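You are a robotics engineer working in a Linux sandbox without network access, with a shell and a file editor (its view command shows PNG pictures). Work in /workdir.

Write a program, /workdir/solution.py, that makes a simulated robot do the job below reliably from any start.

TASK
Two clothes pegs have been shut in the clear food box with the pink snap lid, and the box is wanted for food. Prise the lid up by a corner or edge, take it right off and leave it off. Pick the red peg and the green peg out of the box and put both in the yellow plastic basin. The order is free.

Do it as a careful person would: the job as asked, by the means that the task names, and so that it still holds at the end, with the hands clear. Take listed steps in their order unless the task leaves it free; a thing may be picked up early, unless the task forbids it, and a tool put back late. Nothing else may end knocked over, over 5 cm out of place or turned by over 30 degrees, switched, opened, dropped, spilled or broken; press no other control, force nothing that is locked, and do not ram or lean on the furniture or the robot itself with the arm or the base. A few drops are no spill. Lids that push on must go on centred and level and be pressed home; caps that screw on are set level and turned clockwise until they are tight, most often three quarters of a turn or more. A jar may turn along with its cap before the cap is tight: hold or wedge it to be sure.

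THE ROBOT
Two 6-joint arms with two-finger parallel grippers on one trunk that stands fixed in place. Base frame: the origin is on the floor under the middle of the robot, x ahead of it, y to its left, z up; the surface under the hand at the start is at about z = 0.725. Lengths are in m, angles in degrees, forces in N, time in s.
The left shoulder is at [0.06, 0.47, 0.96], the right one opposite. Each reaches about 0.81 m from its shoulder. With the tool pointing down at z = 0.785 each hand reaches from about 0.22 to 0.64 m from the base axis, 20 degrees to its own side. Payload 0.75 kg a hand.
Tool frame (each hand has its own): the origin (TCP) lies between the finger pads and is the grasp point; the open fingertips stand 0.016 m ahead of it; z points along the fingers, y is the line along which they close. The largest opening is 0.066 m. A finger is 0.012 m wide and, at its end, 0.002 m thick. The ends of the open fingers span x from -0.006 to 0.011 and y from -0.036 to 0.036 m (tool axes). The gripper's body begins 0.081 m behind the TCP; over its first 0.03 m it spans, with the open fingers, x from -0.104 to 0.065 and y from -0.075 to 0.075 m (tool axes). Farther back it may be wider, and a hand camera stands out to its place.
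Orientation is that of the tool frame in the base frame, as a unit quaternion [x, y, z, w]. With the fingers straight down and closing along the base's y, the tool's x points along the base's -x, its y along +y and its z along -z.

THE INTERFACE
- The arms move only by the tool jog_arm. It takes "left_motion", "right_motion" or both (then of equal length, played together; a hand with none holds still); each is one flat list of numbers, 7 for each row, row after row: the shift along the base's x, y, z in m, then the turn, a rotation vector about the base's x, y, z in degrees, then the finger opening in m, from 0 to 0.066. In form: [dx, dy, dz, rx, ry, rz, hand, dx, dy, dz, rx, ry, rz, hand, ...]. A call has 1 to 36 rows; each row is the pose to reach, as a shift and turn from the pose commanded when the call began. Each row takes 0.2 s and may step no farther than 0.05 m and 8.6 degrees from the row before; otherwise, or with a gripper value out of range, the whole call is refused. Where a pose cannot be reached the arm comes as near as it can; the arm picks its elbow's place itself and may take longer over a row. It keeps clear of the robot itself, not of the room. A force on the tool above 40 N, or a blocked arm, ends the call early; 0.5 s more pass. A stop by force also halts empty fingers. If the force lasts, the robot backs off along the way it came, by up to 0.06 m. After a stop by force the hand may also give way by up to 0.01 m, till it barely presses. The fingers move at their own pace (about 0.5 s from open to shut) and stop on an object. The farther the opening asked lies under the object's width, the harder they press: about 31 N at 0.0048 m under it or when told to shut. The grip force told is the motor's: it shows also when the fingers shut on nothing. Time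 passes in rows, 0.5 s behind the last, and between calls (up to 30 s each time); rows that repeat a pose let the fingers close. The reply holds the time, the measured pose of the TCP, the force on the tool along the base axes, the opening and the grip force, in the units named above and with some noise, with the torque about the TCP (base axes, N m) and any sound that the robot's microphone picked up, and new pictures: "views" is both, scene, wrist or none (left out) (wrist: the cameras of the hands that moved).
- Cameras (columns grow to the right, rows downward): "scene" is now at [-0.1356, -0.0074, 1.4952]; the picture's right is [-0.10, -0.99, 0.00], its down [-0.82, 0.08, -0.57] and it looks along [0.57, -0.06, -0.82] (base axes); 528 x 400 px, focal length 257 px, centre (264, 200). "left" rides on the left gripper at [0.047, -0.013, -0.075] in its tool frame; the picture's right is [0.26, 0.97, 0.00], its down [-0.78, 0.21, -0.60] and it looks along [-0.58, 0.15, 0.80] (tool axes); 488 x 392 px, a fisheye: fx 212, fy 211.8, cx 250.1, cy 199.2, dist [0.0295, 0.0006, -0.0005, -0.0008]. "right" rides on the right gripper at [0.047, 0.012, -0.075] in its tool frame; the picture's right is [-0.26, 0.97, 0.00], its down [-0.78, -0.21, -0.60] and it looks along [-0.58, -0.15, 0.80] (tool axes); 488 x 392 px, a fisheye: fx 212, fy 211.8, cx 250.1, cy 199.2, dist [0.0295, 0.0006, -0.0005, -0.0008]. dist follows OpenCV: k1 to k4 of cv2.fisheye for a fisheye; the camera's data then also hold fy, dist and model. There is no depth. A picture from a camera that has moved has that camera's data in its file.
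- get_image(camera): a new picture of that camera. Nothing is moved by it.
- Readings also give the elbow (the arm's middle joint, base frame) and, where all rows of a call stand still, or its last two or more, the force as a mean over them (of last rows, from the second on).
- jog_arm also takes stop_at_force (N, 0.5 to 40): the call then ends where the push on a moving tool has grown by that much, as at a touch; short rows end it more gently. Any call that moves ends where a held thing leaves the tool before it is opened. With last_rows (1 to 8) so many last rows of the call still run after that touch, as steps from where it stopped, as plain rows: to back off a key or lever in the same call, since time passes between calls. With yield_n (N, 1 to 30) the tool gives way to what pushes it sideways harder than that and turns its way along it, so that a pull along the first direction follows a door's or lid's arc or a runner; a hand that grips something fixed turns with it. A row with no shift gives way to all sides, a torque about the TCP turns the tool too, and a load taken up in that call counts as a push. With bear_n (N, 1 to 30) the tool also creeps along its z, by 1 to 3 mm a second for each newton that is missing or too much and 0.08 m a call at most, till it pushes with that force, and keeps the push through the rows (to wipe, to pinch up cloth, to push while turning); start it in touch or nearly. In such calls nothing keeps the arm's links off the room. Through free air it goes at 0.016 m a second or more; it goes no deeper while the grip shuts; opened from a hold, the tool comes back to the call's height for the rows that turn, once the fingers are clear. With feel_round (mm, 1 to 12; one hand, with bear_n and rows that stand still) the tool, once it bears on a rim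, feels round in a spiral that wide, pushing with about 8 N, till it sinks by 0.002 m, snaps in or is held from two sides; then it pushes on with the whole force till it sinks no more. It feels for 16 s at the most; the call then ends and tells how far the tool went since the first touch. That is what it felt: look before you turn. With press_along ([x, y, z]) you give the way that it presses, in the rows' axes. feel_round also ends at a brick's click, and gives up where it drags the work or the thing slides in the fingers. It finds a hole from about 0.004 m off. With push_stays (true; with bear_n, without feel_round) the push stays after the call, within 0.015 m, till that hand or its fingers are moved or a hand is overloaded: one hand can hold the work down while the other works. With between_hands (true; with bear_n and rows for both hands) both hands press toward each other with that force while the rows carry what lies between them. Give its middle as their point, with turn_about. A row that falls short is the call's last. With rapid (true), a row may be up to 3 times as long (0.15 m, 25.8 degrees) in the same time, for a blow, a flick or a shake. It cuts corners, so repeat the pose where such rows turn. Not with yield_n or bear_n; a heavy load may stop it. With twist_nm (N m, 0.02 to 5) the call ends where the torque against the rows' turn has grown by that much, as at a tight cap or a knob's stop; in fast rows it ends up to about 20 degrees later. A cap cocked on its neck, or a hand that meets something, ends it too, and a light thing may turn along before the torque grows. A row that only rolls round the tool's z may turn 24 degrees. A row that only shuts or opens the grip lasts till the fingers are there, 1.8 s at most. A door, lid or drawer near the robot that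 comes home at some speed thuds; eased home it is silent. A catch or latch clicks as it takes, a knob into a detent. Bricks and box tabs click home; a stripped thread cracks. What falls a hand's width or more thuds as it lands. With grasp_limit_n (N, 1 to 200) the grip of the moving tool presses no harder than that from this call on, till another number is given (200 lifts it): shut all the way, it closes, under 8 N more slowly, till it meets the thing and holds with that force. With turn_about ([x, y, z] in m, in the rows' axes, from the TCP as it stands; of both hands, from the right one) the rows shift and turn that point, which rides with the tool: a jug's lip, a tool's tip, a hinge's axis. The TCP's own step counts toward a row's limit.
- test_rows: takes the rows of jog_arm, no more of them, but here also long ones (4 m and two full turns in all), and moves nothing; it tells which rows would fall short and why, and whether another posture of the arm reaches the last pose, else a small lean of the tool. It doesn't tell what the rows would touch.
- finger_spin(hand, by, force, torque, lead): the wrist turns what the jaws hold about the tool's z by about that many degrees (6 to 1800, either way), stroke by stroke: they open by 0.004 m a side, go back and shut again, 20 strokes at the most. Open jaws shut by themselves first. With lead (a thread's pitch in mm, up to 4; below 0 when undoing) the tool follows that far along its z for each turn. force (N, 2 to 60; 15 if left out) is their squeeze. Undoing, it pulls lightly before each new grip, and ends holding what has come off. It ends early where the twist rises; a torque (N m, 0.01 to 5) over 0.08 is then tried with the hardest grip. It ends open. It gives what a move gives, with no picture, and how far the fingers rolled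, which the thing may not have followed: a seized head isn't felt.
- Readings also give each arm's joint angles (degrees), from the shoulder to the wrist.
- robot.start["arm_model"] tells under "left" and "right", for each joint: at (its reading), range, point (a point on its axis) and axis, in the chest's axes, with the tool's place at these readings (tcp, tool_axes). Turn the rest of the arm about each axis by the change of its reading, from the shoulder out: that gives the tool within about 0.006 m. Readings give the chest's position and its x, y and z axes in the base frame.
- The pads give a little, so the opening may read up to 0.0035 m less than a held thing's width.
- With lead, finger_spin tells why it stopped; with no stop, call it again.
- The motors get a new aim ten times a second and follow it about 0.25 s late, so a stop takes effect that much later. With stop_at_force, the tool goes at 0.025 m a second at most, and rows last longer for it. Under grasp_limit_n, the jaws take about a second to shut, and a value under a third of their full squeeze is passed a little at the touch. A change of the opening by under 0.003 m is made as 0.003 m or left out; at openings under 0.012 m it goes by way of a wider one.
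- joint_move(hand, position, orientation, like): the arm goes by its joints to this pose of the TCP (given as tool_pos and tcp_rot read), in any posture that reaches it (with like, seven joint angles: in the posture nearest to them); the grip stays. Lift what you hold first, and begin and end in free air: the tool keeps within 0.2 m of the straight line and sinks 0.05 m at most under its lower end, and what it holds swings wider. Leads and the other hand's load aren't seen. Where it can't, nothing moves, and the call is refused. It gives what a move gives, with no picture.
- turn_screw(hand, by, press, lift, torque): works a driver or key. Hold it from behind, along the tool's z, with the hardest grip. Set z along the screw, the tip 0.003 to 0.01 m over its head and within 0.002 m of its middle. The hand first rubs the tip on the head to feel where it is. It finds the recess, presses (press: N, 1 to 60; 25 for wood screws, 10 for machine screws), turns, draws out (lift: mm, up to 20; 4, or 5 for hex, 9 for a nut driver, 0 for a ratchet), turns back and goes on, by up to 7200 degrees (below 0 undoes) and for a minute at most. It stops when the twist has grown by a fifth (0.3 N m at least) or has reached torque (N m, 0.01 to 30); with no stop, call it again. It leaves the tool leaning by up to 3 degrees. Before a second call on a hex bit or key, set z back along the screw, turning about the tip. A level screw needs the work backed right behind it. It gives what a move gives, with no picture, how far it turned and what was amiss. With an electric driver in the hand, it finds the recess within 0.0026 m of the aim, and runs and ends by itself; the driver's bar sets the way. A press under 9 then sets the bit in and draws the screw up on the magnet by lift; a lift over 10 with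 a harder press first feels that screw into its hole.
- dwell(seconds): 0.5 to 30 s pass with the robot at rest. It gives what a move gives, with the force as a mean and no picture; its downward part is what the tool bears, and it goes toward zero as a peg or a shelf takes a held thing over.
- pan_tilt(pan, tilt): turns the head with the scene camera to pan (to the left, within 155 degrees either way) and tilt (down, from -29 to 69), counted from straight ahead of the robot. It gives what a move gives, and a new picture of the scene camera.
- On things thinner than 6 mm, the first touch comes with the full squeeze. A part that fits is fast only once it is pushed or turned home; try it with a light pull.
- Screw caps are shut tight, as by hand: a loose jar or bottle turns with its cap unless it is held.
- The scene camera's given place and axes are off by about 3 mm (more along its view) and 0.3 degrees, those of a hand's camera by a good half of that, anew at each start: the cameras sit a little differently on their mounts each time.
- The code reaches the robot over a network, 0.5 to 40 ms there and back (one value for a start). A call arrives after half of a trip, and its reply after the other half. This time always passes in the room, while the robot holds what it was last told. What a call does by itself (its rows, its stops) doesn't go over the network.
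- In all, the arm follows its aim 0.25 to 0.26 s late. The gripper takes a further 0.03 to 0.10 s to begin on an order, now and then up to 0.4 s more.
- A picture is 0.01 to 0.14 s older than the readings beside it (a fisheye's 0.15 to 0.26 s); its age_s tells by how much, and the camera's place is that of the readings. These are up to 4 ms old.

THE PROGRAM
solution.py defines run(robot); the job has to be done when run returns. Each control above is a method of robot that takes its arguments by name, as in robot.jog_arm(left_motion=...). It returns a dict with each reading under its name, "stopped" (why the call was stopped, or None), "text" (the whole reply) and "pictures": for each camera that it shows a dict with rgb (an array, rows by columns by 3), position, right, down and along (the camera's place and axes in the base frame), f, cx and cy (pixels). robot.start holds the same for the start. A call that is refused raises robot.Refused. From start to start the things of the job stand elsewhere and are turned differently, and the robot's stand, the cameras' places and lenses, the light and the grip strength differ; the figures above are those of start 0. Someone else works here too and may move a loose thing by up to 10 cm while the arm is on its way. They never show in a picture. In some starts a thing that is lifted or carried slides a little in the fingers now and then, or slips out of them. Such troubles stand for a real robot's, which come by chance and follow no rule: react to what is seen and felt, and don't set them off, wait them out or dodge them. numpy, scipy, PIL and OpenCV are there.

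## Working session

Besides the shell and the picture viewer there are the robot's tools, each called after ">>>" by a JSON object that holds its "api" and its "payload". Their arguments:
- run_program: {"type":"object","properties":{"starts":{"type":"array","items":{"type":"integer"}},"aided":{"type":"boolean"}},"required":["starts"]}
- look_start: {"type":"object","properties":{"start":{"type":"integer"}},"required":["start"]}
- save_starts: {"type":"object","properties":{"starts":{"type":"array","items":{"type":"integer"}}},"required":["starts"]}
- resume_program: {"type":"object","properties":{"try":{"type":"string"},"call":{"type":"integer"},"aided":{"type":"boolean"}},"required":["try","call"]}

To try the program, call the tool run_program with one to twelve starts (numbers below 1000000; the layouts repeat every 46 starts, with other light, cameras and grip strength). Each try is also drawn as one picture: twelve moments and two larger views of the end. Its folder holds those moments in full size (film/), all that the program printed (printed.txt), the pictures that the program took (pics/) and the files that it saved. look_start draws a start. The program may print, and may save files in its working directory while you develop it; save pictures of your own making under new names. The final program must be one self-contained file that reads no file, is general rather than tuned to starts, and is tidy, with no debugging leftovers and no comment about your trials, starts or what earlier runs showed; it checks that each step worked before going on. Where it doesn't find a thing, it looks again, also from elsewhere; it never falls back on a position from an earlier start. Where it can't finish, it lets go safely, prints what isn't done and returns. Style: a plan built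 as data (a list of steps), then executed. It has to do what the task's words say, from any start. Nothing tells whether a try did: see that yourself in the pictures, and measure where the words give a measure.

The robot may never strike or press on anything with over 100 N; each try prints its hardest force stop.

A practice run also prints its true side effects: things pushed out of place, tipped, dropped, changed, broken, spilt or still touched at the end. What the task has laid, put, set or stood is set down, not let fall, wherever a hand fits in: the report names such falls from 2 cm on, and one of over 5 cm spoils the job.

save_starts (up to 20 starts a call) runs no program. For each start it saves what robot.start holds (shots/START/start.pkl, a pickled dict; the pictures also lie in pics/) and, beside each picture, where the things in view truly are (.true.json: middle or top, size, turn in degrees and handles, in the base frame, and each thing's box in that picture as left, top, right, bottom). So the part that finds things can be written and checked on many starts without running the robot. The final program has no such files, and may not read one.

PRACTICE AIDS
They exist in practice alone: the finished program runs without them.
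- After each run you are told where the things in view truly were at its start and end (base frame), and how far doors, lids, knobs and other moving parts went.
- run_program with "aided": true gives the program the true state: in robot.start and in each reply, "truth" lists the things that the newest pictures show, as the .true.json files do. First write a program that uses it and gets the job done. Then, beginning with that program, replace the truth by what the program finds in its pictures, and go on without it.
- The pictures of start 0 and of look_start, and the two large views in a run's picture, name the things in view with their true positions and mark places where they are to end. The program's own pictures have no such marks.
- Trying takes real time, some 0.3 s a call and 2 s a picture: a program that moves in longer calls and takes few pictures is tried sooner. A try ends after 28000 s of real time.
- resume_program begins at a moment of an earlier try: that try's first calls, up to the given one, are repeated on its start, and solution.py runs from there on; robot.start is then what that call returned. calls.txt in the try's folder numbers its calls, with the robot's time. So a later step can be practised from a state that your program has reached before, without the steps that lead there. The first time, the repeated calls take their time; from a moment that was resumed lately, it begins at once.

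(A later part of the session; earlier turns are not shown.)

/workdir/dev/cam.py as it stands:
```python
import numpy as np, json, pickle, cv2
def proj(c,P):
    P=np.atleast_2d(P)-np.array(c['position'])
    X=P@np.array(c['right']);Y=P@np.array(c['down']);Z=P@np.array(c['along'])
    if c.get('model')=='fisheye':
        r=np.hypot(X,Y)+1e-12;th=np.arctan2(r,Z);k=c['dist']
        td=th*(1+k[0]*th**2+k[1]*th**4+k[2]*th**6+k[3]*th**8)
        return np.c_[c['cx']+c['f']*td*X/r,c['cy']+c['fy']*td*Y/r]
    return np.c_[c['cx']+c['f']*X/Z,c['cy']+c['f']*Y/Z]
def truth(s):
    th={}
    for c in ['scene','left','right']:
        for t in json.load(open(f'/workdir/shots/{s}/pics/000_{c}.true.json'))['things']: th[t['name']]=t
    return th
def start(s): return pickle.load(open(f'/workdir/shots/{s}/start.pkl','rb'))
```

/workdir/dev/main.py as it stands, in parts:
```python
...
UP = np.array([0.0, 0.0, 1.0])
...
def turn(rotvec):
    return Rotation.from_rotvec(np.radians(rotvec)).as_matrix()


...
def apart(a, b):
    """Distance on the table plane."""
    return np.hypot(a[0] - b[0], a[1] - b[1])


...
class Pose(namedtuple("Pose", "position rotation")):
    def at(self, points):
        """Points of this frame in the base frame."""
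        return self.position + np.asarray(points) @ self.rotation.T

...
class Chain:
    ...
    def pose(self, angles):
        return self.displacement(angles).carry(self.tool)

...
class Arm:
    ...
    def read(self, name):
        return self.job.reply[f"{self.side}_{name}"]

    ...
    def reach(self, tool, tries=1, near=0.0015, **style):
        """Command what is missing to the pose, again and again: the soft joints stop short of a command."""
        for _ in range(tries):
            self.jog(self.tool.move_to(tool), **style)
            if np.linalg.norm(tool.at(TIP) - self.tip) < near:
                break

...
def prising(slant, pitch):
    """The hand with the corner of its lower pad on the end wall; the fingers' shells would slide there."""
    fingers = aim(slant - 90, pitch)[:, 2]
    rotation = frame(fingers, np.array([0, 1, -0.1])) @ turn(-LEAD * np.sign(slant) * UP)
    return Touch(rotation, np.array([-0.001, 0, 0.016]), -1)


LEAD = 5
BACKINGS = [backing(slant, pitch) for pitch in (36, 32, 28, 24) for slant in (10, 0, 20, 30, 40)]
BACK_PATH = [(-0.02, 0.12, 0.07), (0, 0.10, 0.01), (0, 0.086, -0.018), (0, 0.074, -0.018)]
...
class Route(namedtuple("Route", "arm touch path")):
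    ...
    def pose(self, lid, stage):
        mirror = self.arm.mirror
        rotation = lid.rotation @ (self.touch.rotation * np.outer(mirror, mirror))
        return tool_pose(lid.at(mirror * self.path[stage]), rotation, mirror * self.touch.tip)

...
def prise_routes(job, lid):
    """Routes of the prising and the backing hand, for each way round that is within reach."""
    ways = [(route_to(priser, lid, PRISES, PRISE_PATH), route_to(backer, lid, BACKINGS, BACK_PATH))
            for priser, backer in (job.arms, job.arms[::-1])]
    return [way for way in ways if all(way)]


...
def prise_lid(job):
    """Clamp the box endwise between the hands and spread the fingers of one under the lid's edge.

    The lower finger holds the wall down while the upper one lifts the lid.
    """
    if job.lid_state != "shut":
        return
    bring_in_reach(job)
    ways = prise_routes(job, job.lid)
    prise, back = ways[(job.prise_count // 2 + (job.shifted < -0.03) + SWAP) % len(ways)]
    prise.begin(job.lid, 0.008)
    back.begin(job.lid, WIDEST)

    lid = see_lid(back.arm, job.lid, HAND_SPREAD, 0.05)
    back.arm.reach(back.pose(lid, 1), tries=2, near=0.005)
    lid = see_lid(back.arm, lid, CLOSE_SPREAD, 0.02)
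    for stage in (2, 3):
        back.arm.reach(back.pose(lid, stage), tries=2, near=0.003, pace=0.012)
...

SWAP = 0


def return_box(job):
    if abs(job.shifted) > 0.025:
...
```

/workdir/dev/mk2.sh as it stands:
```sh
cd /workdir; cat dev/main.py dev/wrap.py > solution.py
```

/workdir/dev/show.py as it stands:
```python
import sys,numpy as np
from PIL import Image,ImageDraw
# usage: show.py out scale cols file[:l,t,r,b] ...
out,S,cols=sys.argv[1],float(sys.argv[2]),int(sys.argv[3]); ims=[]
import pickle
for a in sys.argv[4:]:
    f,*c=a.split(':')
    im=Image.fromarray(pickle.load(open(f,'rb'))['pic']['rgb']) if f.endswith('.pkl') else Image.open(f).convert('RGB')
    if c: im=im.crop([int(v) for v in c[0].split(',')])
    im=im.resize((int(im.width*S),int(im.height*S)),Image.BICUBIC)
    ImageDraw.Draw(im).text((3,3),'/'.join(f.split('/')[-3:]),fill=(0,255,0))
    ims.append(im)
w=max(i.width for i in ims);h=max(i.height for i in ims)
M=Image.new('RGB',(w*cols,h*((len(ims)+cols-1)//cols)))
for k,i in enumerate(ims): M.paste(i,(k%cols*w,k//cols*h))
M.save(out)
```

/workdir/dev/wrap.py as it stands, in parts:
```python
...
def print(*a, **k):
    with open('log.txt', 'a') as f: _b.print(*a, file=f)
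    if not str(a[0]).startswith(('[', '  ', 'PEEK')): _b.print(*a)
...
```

>>> {"api": "run_program", "payload": {"starts": [0,5,17,36,44,28], "aided": true}}

```text
start 0: the program ran to its end; ended at 54 s after 44 calls; force stops 0; side effects: none; picture: runs/048_start0/film.png
truly, at the start (base frame, m): food box middle [0.45, 0.02, 0.789], turned 90.0 degrees; plastic basin middle [0.364, -0.228, 0.751], turned -159.0 degrees; lid middle [0.45, 0.02, 0.816], turned 90.0 degrees; round chopping board middle [0.47, 0.02, 0.742], turned 90.0 degrees; clothes peg middle [0.651, 0.214, 0.73], turned 90.0 degrees; clothes peg jaw middle [0.651, 0.225, 0.73], turned to -0.0 degrees (shut 0.0, open 26.0)
truly, at the end (base frame, m): food box middle [0.455, 0.023, 0.789], turned 92.0 degrees; clothes peg middle [0.447, 0.018, 0.769], turned 90.0 degrees; plastic basin middle [0.364, -0.228, 0.751], turned -159.0 degrees; clothes peg middle [0.47, 0.039, 0.769], turned 90.0 degrees; tea cup middle [0.552, -0.719, 0.781], turned 90.0 degrees; tea cup middle [0.558, -0.795, 0.781], turned 90.0 degrees; tea tray middle [0.665, -0.65, 0.742], turned 87.0 degrees; tea cup middle [0.623, -0.798, 0.781], turned 90.0 degrees
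truly, parts that move: clothes peg jaw turns from 0 (shut) to 26 (open) degrees: -0 at the start, -0 to -0 on the way, -0 at the end; clothes peg jaw turns from 0 (shut) to 26 (open) degrees: -0 at the start, -0 to -0 on the way, -0 at the end; clothes peg jaw turns from 0 (shut) to 26 (open) degrees: -0 at the start, -0 to -0 on the way, -0 at the end; clothes peg jaw turns from 0 (shut) to 26 (open) degrees: -0 at the start, -0 to -0 on the way, -0 at the end; clothes peg jaw turns from 0 (shut) to 26 (open) degrees: -0 at the start, -0 to -0 on the way, -0 at the end; clothes peg jaw turns from 0 (shut) to 26 (open) degrees: -0 at the start, -0 to -0 on the way, -0 at the end; clothes peg jaw turns from 0 (shut) to 26 (open) degrees: -0 at the start, -0 to -0 on the way, -0 at the end; clothes peg jaw turns from 0 (shut) to 26 (open) degrees: -0 at the start, -0 to -0 on the way, -0 at the end
clamp [451,23,816]90/0 [456,22,818]91/1 [ 1. 21.] [0, 2, 0] [28, 26]
left 0.022 0.0209 loose [456,21,821]90/2
Done: the lid is off and both pegs are in the basin.

start 5: the program ran to its end; ended at 57 s after 45 calls; force stops 0; side effects: none; picture: runs/048_start5/film.png
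truly, at the start (base frame, m): food box middle [0.526, 0.15, 0.789], turned 90.0 degrees; plastic basin middle [0.464, -0.134, 0.751], turned -150.0 degrees; lid middle [0.526, 0.15, 0.816], turned 90.0 degrees; round chopping board middle [0.546, 0.15, 0.742], turned 90.0 degrees
truly, at the end (base frame, m): food box middle [0.532, 0.157, 0.789], turned 93.0 degrees; clothes peg middle [0.524, 0.152, 0.769], turned 92.0 degrees; plastic basin middle [0.464, -0.134, 0.751], turned -150.0 degrees; clothes peg middle [0.547, 0.172, 0.769], turned 92.0 degrees; tea cup middle [0.458, -0.595, 0.781], turned 90.0 degrees; tea cup middle [0.451, -0.519, 0.781], turned 90.0 degrees; tea cup middle [0.522, -0.598, 0.781], turned 90.0 degrees; teapot lid middle [0.618, -0.566, 0.888], turned -120.0 degrees; garlic clove middle [0.435, -0.72, 0.732], turned 111.0 degrees; garlic clove middle [0.476, -0.722, 0.732], turned 161.0 degrees; stone pestle middle [0.534, -0.749, 0.8], turned 90.0 degrees; teapot middle [0.619, -0.563, 0.818], turned -120.0 degrees; tea tray middle [0.565, -0.45, 0.742], turned 87.0 degrees; stone mortar middle [0.534, -0.854, 0.767], turned 90.0 degrees
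truly, parts that move: clothes peg jaw turns from 0 (shut) to 26 (open) degrees: -0 at the start, -0 to -0 on the way, -0 at the end; clothes peg jaw turns from 0 (shut) to 26 (open) degrees: -0 at the start, -0 to -0 on the way, -0 at the end; clothes peg jaw turns from 0 (shut) to 26 (open) degrees: -0 at the start, -0 to -0 on the way, -0 at the end; clothes peg jaw turns from 0 (shut) to 26 (open) degrees: -0 at the start, -0 to -0 on the way, -0 at the end; clothes peg jaw turns from 0 (shut) to 26 (open) degrees: -0 at the start, -0 to -0 on the way, -0 at the end; clothes peg jaw turns from 0 (shut) to 26 (open) degrees: -0 at the start, -0 to -0 on the way, -0 at the end; clothes peg jaw turns from 0 (shut) to 26 (open) degrees: -0 at the start, -0 to -0 on the way, -0 at the end; clothes peg jaw turns from 0 (shut) to 26 (open) degrees: -0 at the start, -0 to -0 on the way, -0 at the end
clamp [526,155,816]90/0 [532,158,821]91/4 [-1. 19.] [0, 2, 11] [26, 29]
left 0.022 0.0213 loose [533,158,824]90/4
Done: the lid is off and both pegs are in the basin.

start 17: the program ran to its end; ended at 56 s after 45 calls; force stops 0; side effects: none; picture: runs/048_start17/film.png
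truly, at the start (base frame, m): food box middle [0.539, 0.15, 0.789], turned 90.0 degrees; plastic basin middle [0.482, -0.103, 0.751], turned -72.0 degrees; lid middle [0.539, 0.15, 0.816], turned 90.0 degrees; round chopping board middle [0.559, 0.15, 0.742], turned 90.0 degrees
truly, at the end (base frame, m): food box middle [0.538, 0.149, 0.789], turned 94.0 degrees; clothes peg middle [0.529, 0.143, 0.769], turned 93.0 degrees; plastic basin middle [0.482, -0.103, 0.751], turned -72.0 degrees; clothes peg middle [0.553, 0.165, 0.769], turned 93.0 degrees; tea cup middle [0.551, -0.519, 0.781], turned 90.0 degrees; tea cup middle [0.558, -0.595, 0.781], turned 90.0 degrees; tea cup middle [0.622, -0.598, 0.781], turned 90.0 degrees; garlic clove middle [0.535, -0.72, 0.732], turned 111.0 degrees; garlic clove middle [0.534, -0.754, 0.732], turned 136.0 degrees; garlic clove middle [0.576, -0.722, 0.732], turned 161.0 degrees; garlic clove middle [0.575, -0.756, 0.732], turned -174.0 degrees; teapot lid middle [0.718, -0.566, 0.888], turned -120.0 degrees; stone pestle middle [0.634, -0.749, 0.8], turned 90.0 degrees; tea tray middle [0.665, -0.45, 0.742], turned 87.0 degrees; teapot middle [0.719, -0.563, 0.818], turned -120.0 degrees
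truly, parts that move: clothes peg jaw turns from 0 (shut) to 26 (open) degrees: -0 at the start, -0 to -0 on the way, -0 at the end; clothes peg jaw turns from 0 (shut) to 26 (open) degrees: -0 at the start, -0 to -0 on the way, -0 at the end; clothes peg jaw turns from 0 (shut) to 26 (open) degrees: -0 at the start, -0 to -0 on the way, -0 at the end; clothes peg jaw turns from 0 (shut) to 26 (open) degrees: -0 at the start, -0 to -0 on the way, -0 at the end; clothes peg jaw turns from 0 (shut) to 26 (open) degrees: -0 at the start, -0 to -0 on the way, -0 at the end; clothes peg jaw turns from 0 (shut) to 26 (open) degrees: -0 at the start, -0 to -0 on the way, -0 at the end; clothes peg jaw turns from 0 (shut) to 26 (open) degrees: -0 at the start, -0 to -0 on the way, -0 at the end; clothes peg jaw turns from 0 (shut) to 26 (open) degrees: -0 at the start, -0 to -0 on the way, -0 at the end
clamp [541,144,817]93/0 [541,142,820]95/1 [ 3. 14.] [5, 3, 0] [18, 33]
left 0.022 0.022 loose [542,141,823]94/1
Done: the lid is off and both pegs are in the basin.

start 36: the program ran to its end; ended at 77 s after 63 calls; force stops 0; side effects: food box was pushed out of place; picture: runs/048_start36/film.png
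truly, at the start (base frame, m): food box middle [0.4, 0.336, 0.789], turned 90.0 degrees; plastic basin middle [0.483, -0.014, 0.751], turned -139.0 degrees; lid middle [0.4, 0.336, 0.816], turned 90.0 degrees; round chopping board middle [0.42, 0.336, 0.742], turned 90.0 degrees; clothes peg middle [0.601, 0.53, 0.73], turned 90.0 degrees; clothes peg jaw middle [0.601, 0.541, 0.73], turned to -0.0 degrees (shut 0.0, open 26.0)
truly, at the end (base frame, m): food box middle [0.391, 0.271, 0.789], turned 87.0 degrees; plastic basin middle [0.483, -0.014, 0.751], turned -139.0 degrees; tea cup middle [0.501, -0.519, 0.781], turned 90.0 degrees; tea cup middle [0.508, -0.595, 0.781], turned 90.0 degrees; tea cup middle [0.572, -0.598, 0.781], turned 90.0 degrees; lid middle [0.39, 0.272, 0.817], turned 88.0 degrees; round chopping board middle [0.42, 0.336, 0.742], turned 90.0 degrees; garlic clove middle [0.526, -0.722, 0.732], turned 161.0 degrees; teapot lid middle [0.668, -0.566, 0.888], turned -120.0 degrees; stone pestle middle [0.584, -0.749, 0.8], turned 90.0 degrees; teapot middle [0.669, -0.563, 0.818], turned -120.0 degrees; tea tray middle [0.615, -0.45, 0.742], turned 87.0 degrees
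truly, parts that move: clothes peg jaw turns from 0 (shut) to 26 (open) degrees: -0 at the start, -0 to -0 on the way, -0 at the end; clothes peg jaw turns from 0 (shut) to 26 (open) degrees: -0 at the start, -0 to -0 on the way, -0 at the end; clothes peg jaw turns from 0 (shut) to 26 (open) degrees: -0 at the start, -0 to -0 on the way, -0 at the end; clothes peg jaw turns from 0 (shut) to 26 (open) degrees: -0 at the start, -0 to -0 on the way, -0 at the end; clothes peg jaw turns from 0 (shut) to 26 (open) degrees: -0 at the start, -0 to -0 on the way, -0 at the end; clothes peg jaw turns from 0 (shut) to 26 (open) degrees: -0 at the start, -0 to -0 on the way, -0 at the end; clothes peg jaw turns from 0 (shut) to 26 (open) degrees: -0 at the start, -0 to -0 on the way, -0 at the end; clothes peg jaw turns from 0 (shut) to 26 (open) degrees: -0 at the start, -0 to -0 on the way, -0 at the end
clamp [401,272,817]89/1 [397,271,822]91/4 [ 2. 22.] [-3, 2, 0] [23, 27]
right 0.022 0.0218 shut [398,272,824]89/9
right 0.032 0.0317 shut [397,273,826]88/9
right 0.044 0.0434 loose [397,275,828]89/7
Done: the lid is off and both pegs are in the basin.

start 44: the program ran to its end; ended at 55 s after 43 calls; force stops 0; side effects: none; picture: runs/048_start44/film.png
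truly, at the start (base frame, m): food box middle [0.382, 0.05, 0.789], turned 90.0 degrees; plastic basin middle [0.523, -0.214, 0.751], turned 13.0 degrees; lid middle [0.382, 0.05, 0.816], turned 90.0 degrees; round chopping board middle [0.402, 0.05, 0.742], turned 90.0 degrees; clothes peg middle [0.583, 0.244, 0.73], turned 90.0 degrees; clothes peg jaw middle [0.583, 0.255, 0.73], turned to -0.0 degrees (shut 0.0, open 26.0)
truly, at the end (base frame, m): food box middle [0.389, 0.047, 0.789], turned 93.0 degrees; clothes peg middle [0.381, 0.041, 0.769], turned 93.0 degrees; plastic basin middle [0.523, -0.214, 0.751], turned 13.0 degrees; clothes peg middle [0.404, 0.063, 0.769], turned 93.0 degrees; tea cup middle [0.551, -0.619, 0.781], turned 90.0 degrees; tea cup middle [0.558, -0.695, 0.781], turned 90.0 degrees; tea cup middle [0.622, -0.698, 0.781], turned 90.0 degrees; teapot lid middle [0.718, -0.666, 0.888], turned -120.0 degrees; tea tray middle [0.665, -0.55, 0.742], turned 87.0 degrees
truly, parts that move: clothes peg jaw turns from 0 (shut) to 26 (open) degrees: -0 at the start, -0 to -0 on the way, -0 at the end; clothes peg jaw turns from 0 (shut) to 26 (open) degrees: -0 at the start, -0 to -0 on the way, -0 at the end; clothes peg jaw turns from 0 (shut) to 26 (open) degrees: -0 at the start, -0 to -0 on the way, -0 at the end; clothes peg jaw turns from 0 (shut) to 26 (open) degrees: -0 at the start, -0 to -0 on the way, -0 at the end; clothes peg jaw turns from 0 (shut) to 26 (open) degrees: -0 at the start, -0 to -0 on the way, -0 at the end; clothes peg jaw turns from 0 (shut) to 26 (open) degrees: -0 at the start, -0 to -0 on the way, -0 at the end; clothes peg jaw turns from 0 (shut) to 26 (open) degrees: -0 at the start, -0 to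 -0 on the way, -0 at the end; clothes peg jaw turns from 0 (shut) to 26 (open) degrees: -0 at the start, -0 to -0 on the way, -0 at the end
clamp [382,49,816]90/0 [389,48,817]93/1 [ 0. 19.] [1, 4, 4] [30, 24]
left 0.022 0.0208 loose [390,47,820]92/1
Done: the lid is off and both pegs are in the basin.

start 28: the program ran to its end; ended at 52 s after 42 calls; force stops 0; side effects: none; picture: runs/048_start28/film.png
truly, at the start (base frame, m): food box middle [0.45, 0.236, 0.789], turned 90.0 degrees; plastic basin middle [0.455, -0.056, 0.751], turned -170.0 degrees; lid middle [0.45, 0.236, 0.816], turned 90.0 degrees; round chopping board middle [0.47, 0.236, 0.742], turned 90.0 degrees; clothes peg middle [0.651, 0.43, 0.73], turned 90.0 degrees; clothes peg jaw middle [0.651, 0.441, 0.73], turned to -0.0 degrees (shut 0.0, open 26.0)
truly, at the end (base frame, m): food box middle [0.449, 0.237, 0.789], turned 92.0 degrees; clothes peg middle [0.44, 0.231, 0.769], turned 92.0 degrees; plastic basin middle [0.455, -0.056, 0.751], turned -170.0 degrees; clothes peg middle [0.464, 0.252, 0.769], turned 92.0 degrees; tea cup middle [0.552, -0.569, 0.781], turned 90.0 degrees; tea cup middle [0.558, -0.645, 0.781], turned 90.0 degrees; tea cup middle [0.623, -0.648, 0.781], turned 90.0 degrees; garlic clove middle [0.536, -0.77, 0.732], turned 111.0 degrees; lid middle [0.449, 0.236, 0.817], turned 91.0 degrees; clothes peg jaw middle [0.464, 0.262, 0.769], turned to -0.0 degrees (shut 0.0, open 26.0); teapot lid middle [0.718, -0.616, 0.888], turned -120.0 degrees; clothes peg jaw middle [0.44, 0.241, 0.769], turned to -0.0 degrees (shut 0.0, open 26.0); garlic clove middle [0.577, -0.772, 0.732], turned 161.0 degrees; tea tray middle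 [0.665, -0.5, 0.742], turned 87.0 degrees; stone pestle middle [0.634, -0.799, 0.8], turned 90.0 degrees; teapot middle [0.72, -0.613, 0.818], turned -120.0 degrees
truly, parts that move: clothes peg jaw turns from 0 (shut) to 26 (open) degrees: -0 at the start, -0 to -0 on the way, -0 at the end; clothes peg jaw turns from 0 (shut) to 26 (open) degrees: -0 at the start, -0 to -0 on the way, -0 at the end; clothes peg jaw turns from 0 (shut) to 26 (open) degrees: -0 at the start, -0 to -0 on the way, -0 at the end; clothes peg jaw turns from 0 (shut) to 26 (open) degrees: -0 at the start, -0 to -0 on the way, -0 at the end; clothes peg jaw turns from 0 (shut) to 26 (open) degrees: -0 at the start, -0 to -0 on the way, -0 at the end; clothes peg jaw turns from 0 (shut) to 26 (open) degrees: -0 at the start, -0 to -0 on the way, -0 at the end; clothes peg jaw turns from 0 (shut) to 26 (open) degrees: -0 at the start, -0 to -0 on the way, -0 at the end; clothes peg jaw turns from 0 (shut) to 26 (open) degrees: -0 at the start, -0 to -0 on the way, -0 at the end
clamp [450,238,816]90/0 [451,238,818]91/2 [-3. 19.] [3, 1, 6] [17, 33]
left 0.022 0.021 loose [451,238,821]91/2
Done: the lid is off and both pegs are in the basin.
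```

```bash
cd /workdir && grep -n "prise_lid\|FIND\|CLAMP" runs/048_start36/log.txt | cut -c1-170; ls runs/048_start36/film runs/048_start36/pics; cat runs/048_start36/calls.txt | tail -22 | cut -c1-100
```

```text
6:   FIND #1 basin ([474, -19, 779], [-0.4, -7.0, -0.0], 'moved', [-26, -19, 3]) 0.1
7:   FIND #1 lid ([397, 330, 817], [0.9, -1.0, 0.1], 'moved', [-103, 330, 1]) 0.0
12:   FIND #2 lid ([407, 337, 818], [-2.0, -0.6, 1.4], 'moved', [10, 7, 1]) 0.1
23:   FIND #3 basin ([474, -19, 779], [-0.4, -7.1, 1.6], 'moved', [-26, -19, 3]) 0.1
24:   FIND #3 lid ([397, 268, 817], [1.1, -0.9, 0.7], 'moved', [-103, 268, 1]) 0.0
31:   FIND #4 lid ([410, 274, 823], [-2.3, -1.9, 1.6], 'moved', [13, 6, 6]) 0.1
32:[37.3] prise_lid<<module> l [35, -10, -60] -> [397, 354, 855] F [-9, -1, 5] 0.066 q   
35:   FIND #5 lid ([409, 276, 820], [-1.5, -1.3, 1.9], 'moved', [0, 3, -3]) 0.0
36:[39.8] prise_lid<<module> l [-3, -13, -31] -> [400, 343, 825] F [1, 1, 6] 0.066 q   
37:[40.9] prise_lid<<module> l [5, -12, 11] -> [401, 330, 825] F [10, 2, -10] 0.066 q   
40:   FIND #6 lid ([402, 271, 807], [-2.0, -1.5, 0.3], 'moved', [5, 3, -10]) 0.0
41:[43.7] prise_lid<<module> r [13, 36, -31] -> [402, 159, 856] F [-8, -18, 5] 0.007 q   
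42:[44.6] prise_lid<<module> r [1, 1, 1] -> [403, 160, 856] F [-9, -19, 5] 0.007 q   
45:   FIND #7 lid ([402, 275, 808], [-1.7, -1.7, 0.2], 'moved', [0, 4, 0]) 0.0
46:[47.6] prise_lid<<module> r [1, 18, -66] -> [404, 178, 790] F [-8, -19, 10] 0.007 q   
47:[48.6] prise_lid<<module> r [1, 1, 1] -> [405, 179, 791] F [-8, -18, 9] 0.007 q   
48:[49.7] prise_lid<<module> r [0, 18, -1] -> [408, 196, 792] F [-11, -24, 10] 0.0068 q   
49:[50.7] prise_lid<<module> r [-1, 3, 18] -> [407, 197, 789] F [0, 0, -4] 0.0065 q   
50:[51.6] prise_lid<<module> r [-2, 0, 2] -> [407, 197, 789] F [10, 15, -11] 0.0068 q   
58:  CLAMP [ 2. 22.  0.] [[8.0, 21.0, -6.0], [-5.0, -27.0, -1.0]]
66:[62.8] jog_both<prise_lid l [7, 14, 0] -> [402, 331, 826] F [7, 2, -6] 0.066 q   
67:[62.8] jog_both<prise_lid r [22, -20, -25] -> [403, 198, 787] F [5, 11, -4] 0.0437 q   
68:[64.2] slide<prise_lid r [3, -29, 12] -> [401, 168, 783] F [9, 21, -14] 0.0437 q   
69:[65.7] prise_lid<<module> l [-10, 41, 29] -> [393, 369, 853] F [10, 1, -10] 0.066 q   
77:   FIND #8 basin ([474, -18, 779], [-0.1, -7.0, -0.8], 'moved', [-26, -18, 3]) 0.1
78:   FIND #8 lid ([387, 266, 818], [1.0, -1.4, -1.1], 'moved', [-113, 266, 2]) 0.0
runs/048_start36/film:
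00_0s.png
01_7s.png
02_19s.png
03_25s.png
04_34s.png
05_46s.png
06_52s.png
07_57s.png
08_60s.png
09_61s.png
10_72s.png
11_77s.png

runs/048_start36/pics:
000_left.json
000_left.png
000_right.json
000_right.png
000_scene.json
000_scene.png
006_scene.json
006_scene.png
010_left.json
010_left.png
023_scene.json
023_scene.png
030_left.json
030_left.png
033_left.json
033_left.png
038_right.json
038_right.png
043_right.json
043_right.png
050_scene.json
050_scene.png
056_scene.json
056_scene.png
058_scene.json
058_scene.png
060_scene.json
060_scene.png
062_scene.json
062_scene.png
074_scene.json
074_scene.png
42 51.6 s get_image
43 52.6 s jog_arm
44 54.0 s jog_arm
45 55.3 s jog_arm
46 56.7 s jog_arm
47 56.7 s get_image
48 58.3 s jog_arm
49 58.3 s get_image
50 59.8 s jog_arm
51 59.9 s get_image
52 61.4 s jog_arm
53 61.5 s get_image
54 62.8 s jog_arm
55 64.2 s jog_arm
56 65.7 s jog_arm
57 67.1 s jog_arm
58 69.7 s joint_move
59 70.6 s jog_arm
60 72.4 s jog_arm
61 74.9 s joint_move
62 75.8 s jog_arm
63 76.9 s pan_tilt
```

View /workdir/runs/048_start36/film.png

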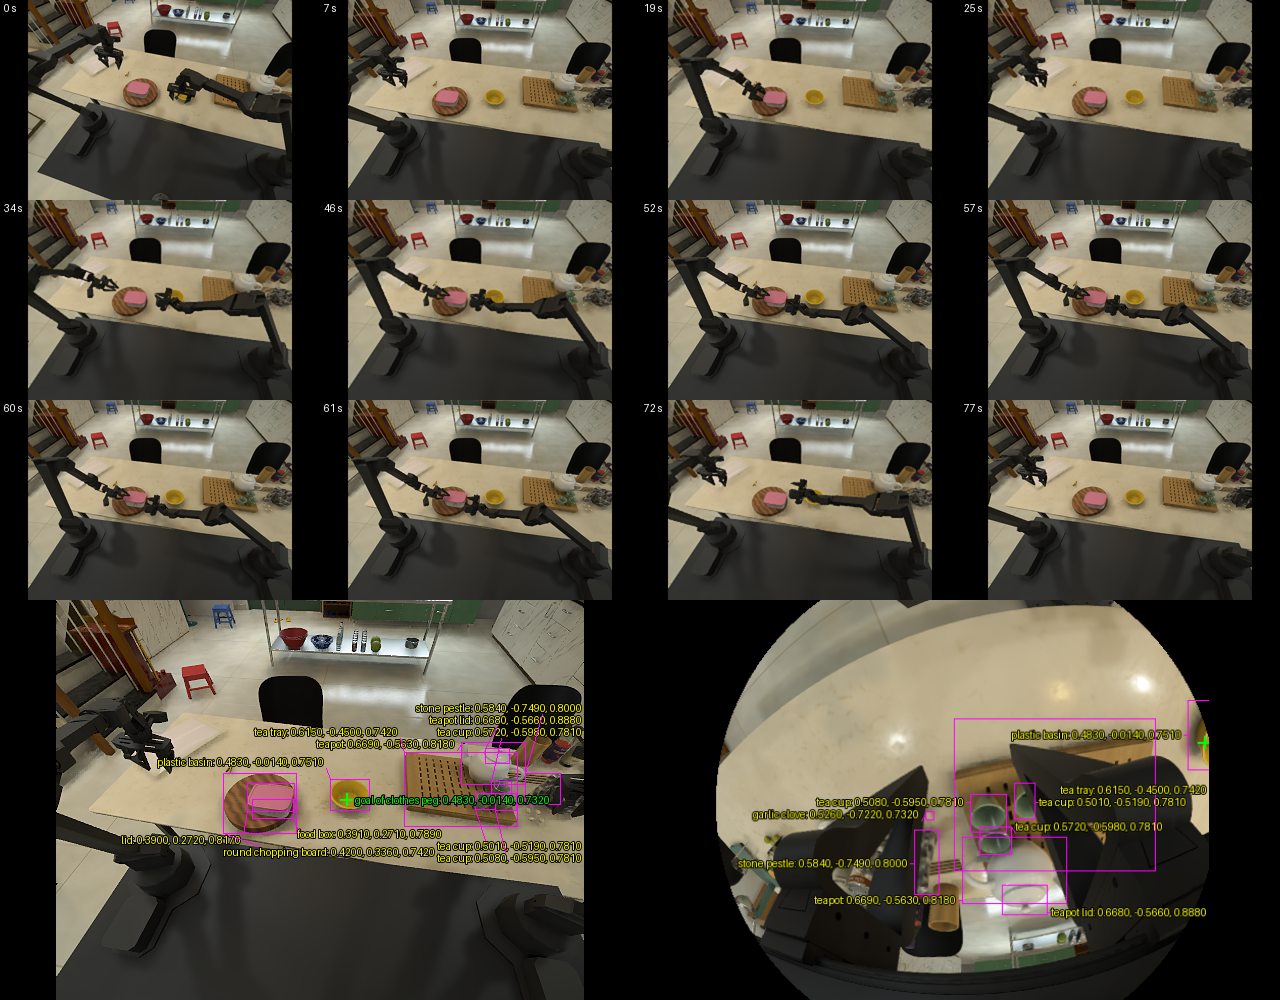

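```bash
cd /workdir && R=runs/048_start36/pics; C=:95,170,225,250; python3 dev/show.py dev/o.png 4.5 2 $R/050_scene.png$C $R/056_scene.png$C $R/058_scene.png$C $R/062_scene.png$C; sed -n 50,66p runs/048_start36/log.txt | cut -c1-150
```

```text
[51.6] prise_lid<<module> r [-2, 0, 2] -> [407, 197, 789] F [10, 15, -11] 0.0068 q   
[52.6] relax<clamp_box r [1, -2, -11] -> [407, 197, 789] F [0, -1, -1] 0.0068 q   
[54.0] jog_both<clamp_box l [-3, -5, 0] -> [401, 330, 826] F [6, 8, -7] 0.066 q   
[54.0] jog_both<clamp_box r [-8, 7, 9] -> [404, 198, 788] F [0, -7, 0] 0.007 q   
[55.3] jog_both<clamp_box l [-3, -5, 0] -> [400, 330, 825] F [-2, 12, -6] 0.066 q   
[55.3] jog_both<clamp_box r [-8, 7, 9] -> [403, 198, 788] F [-5, -22, -1] 0.007 q   
[56.7] jog_both<clamp_box l [-2, -4, 0] -> [401, 330, 825] F [8, 21, -6] 0.066 q   
[56.7] jog_both<clamp_box r [-6, 5, 7] -> [404, 198, 789] F [-5, -27, -1] 0.0073 q   
  CLAMP [ 2. 22.  0.] [[8.0, 21.0, -6.0], [-5.0, -27.0, -1.0]]
clamp [401,272,817]89/1 [397,271,822]91/4 [ 2. 22.] [-3, 2, 0] [23, 27]
[58.3] grip<_g r [0, 0, 0] -> [403, 198, 789] F [-6, -28, -1] 0.0218 q   
right 0.022 0.0218 shut [398,272,824]89/9
[59.8] grip<_g r [0, 0, 0] -> [402, 199, 790] F [-4, -20, 0] 0.0317 q   
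right 0.032 0.0317 shut [397,273,826]88/9
[61.4] grip<_g r [0, 0, 0] -> [402, 200, 791] F [-6, -25, 1] 0.0434 q  pop 
right 0.044 0.0434 loose [397,275,828]89/7
[62.8] jog_both<prise_lid l [7, 14, 0] -> [402, 331, 826] F [7, 2, -6] 0.066 q   
```

View /workdir/dev/o.png

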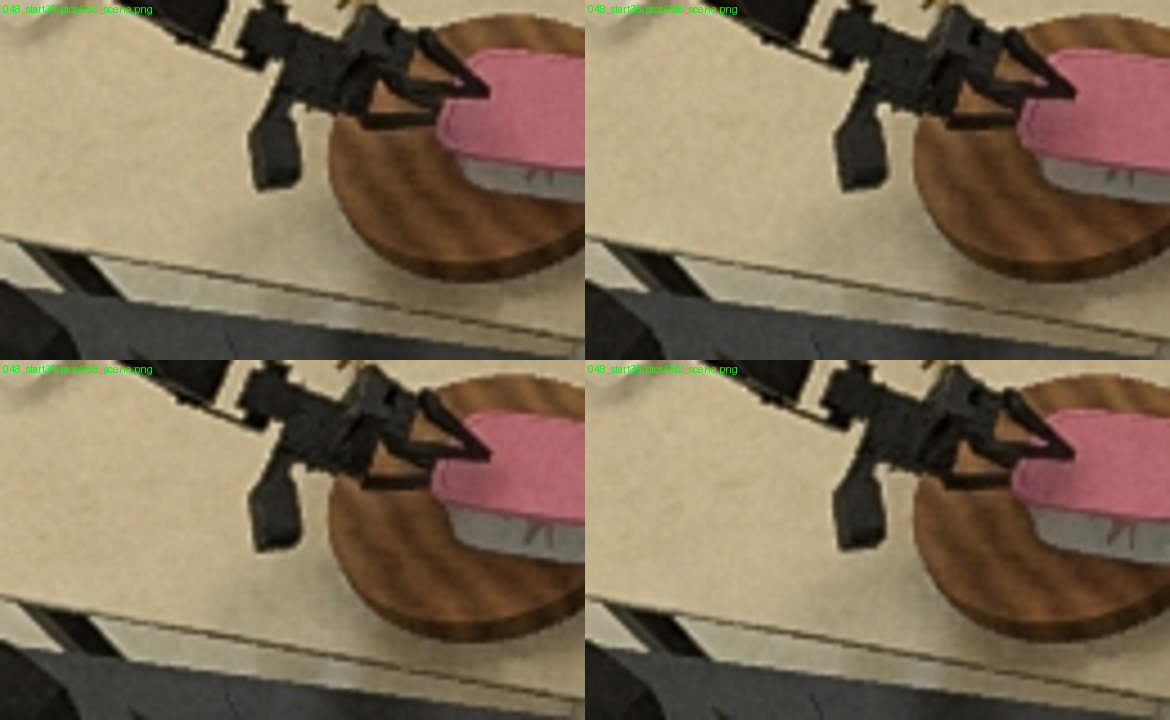

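```bash
cd /workdir && python3 - <<'E'
s=open('dev/main.py').read()
def rep(a,b,n=1):
    global s
    assert s.count(a)==n,(a,s.count(a))
    s=s.replace(a,b)
rep('''    """Routes of the prising and the backing hand, for each way round that is within reach."""''','''    """Routes of the prising and the backing hand, for each way round that is in reach and clear of the basin."""''')
rep("    return [way for way in ways if all(way)]","""    return [(prise, back) for prise, back in ways if prise and back
            and apart(prise.pose(lid, 2).at([0, 0, -0.1]), job.basin.position) > 0.14]""")
rep(" + (job.shifted < -0.03) + SWAP) %"," + (job.shifted < -0.03)) %")
rep("SWAP = 0\n\n\n","")
rep("turn(-LEAD * np.sign(slant) * UP)","turn(-3 * UP)")
rep("LEAD = 5\n","")
open('dev/main.py','w').write(s)
E
sh dev/mk2.sh; python3 - <<'E'
import sys; sys.path.insert(0,'dev')
from cam import truth
import numpy as np
for s in (8,34,36,38):
    T=truth(s); print(s,T['lid']['centre'],np.round(np.array(T['plastic basin']['centre'])-T['lid']['centre'],3))
E
```

```text
8 [0.4, 0.294, 0.816] [ 0.009 -0.255 -0.065]
34 [0.4, 0.331, 0.816] [-0.04  -0.259 -0.065]
36 [0.4, 0.336, 0.816] [ 0.083 -0.35  -0.065]
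38 [0.4, 0.275, 0.816] [ 0.131 -0.274 -0.065]
```

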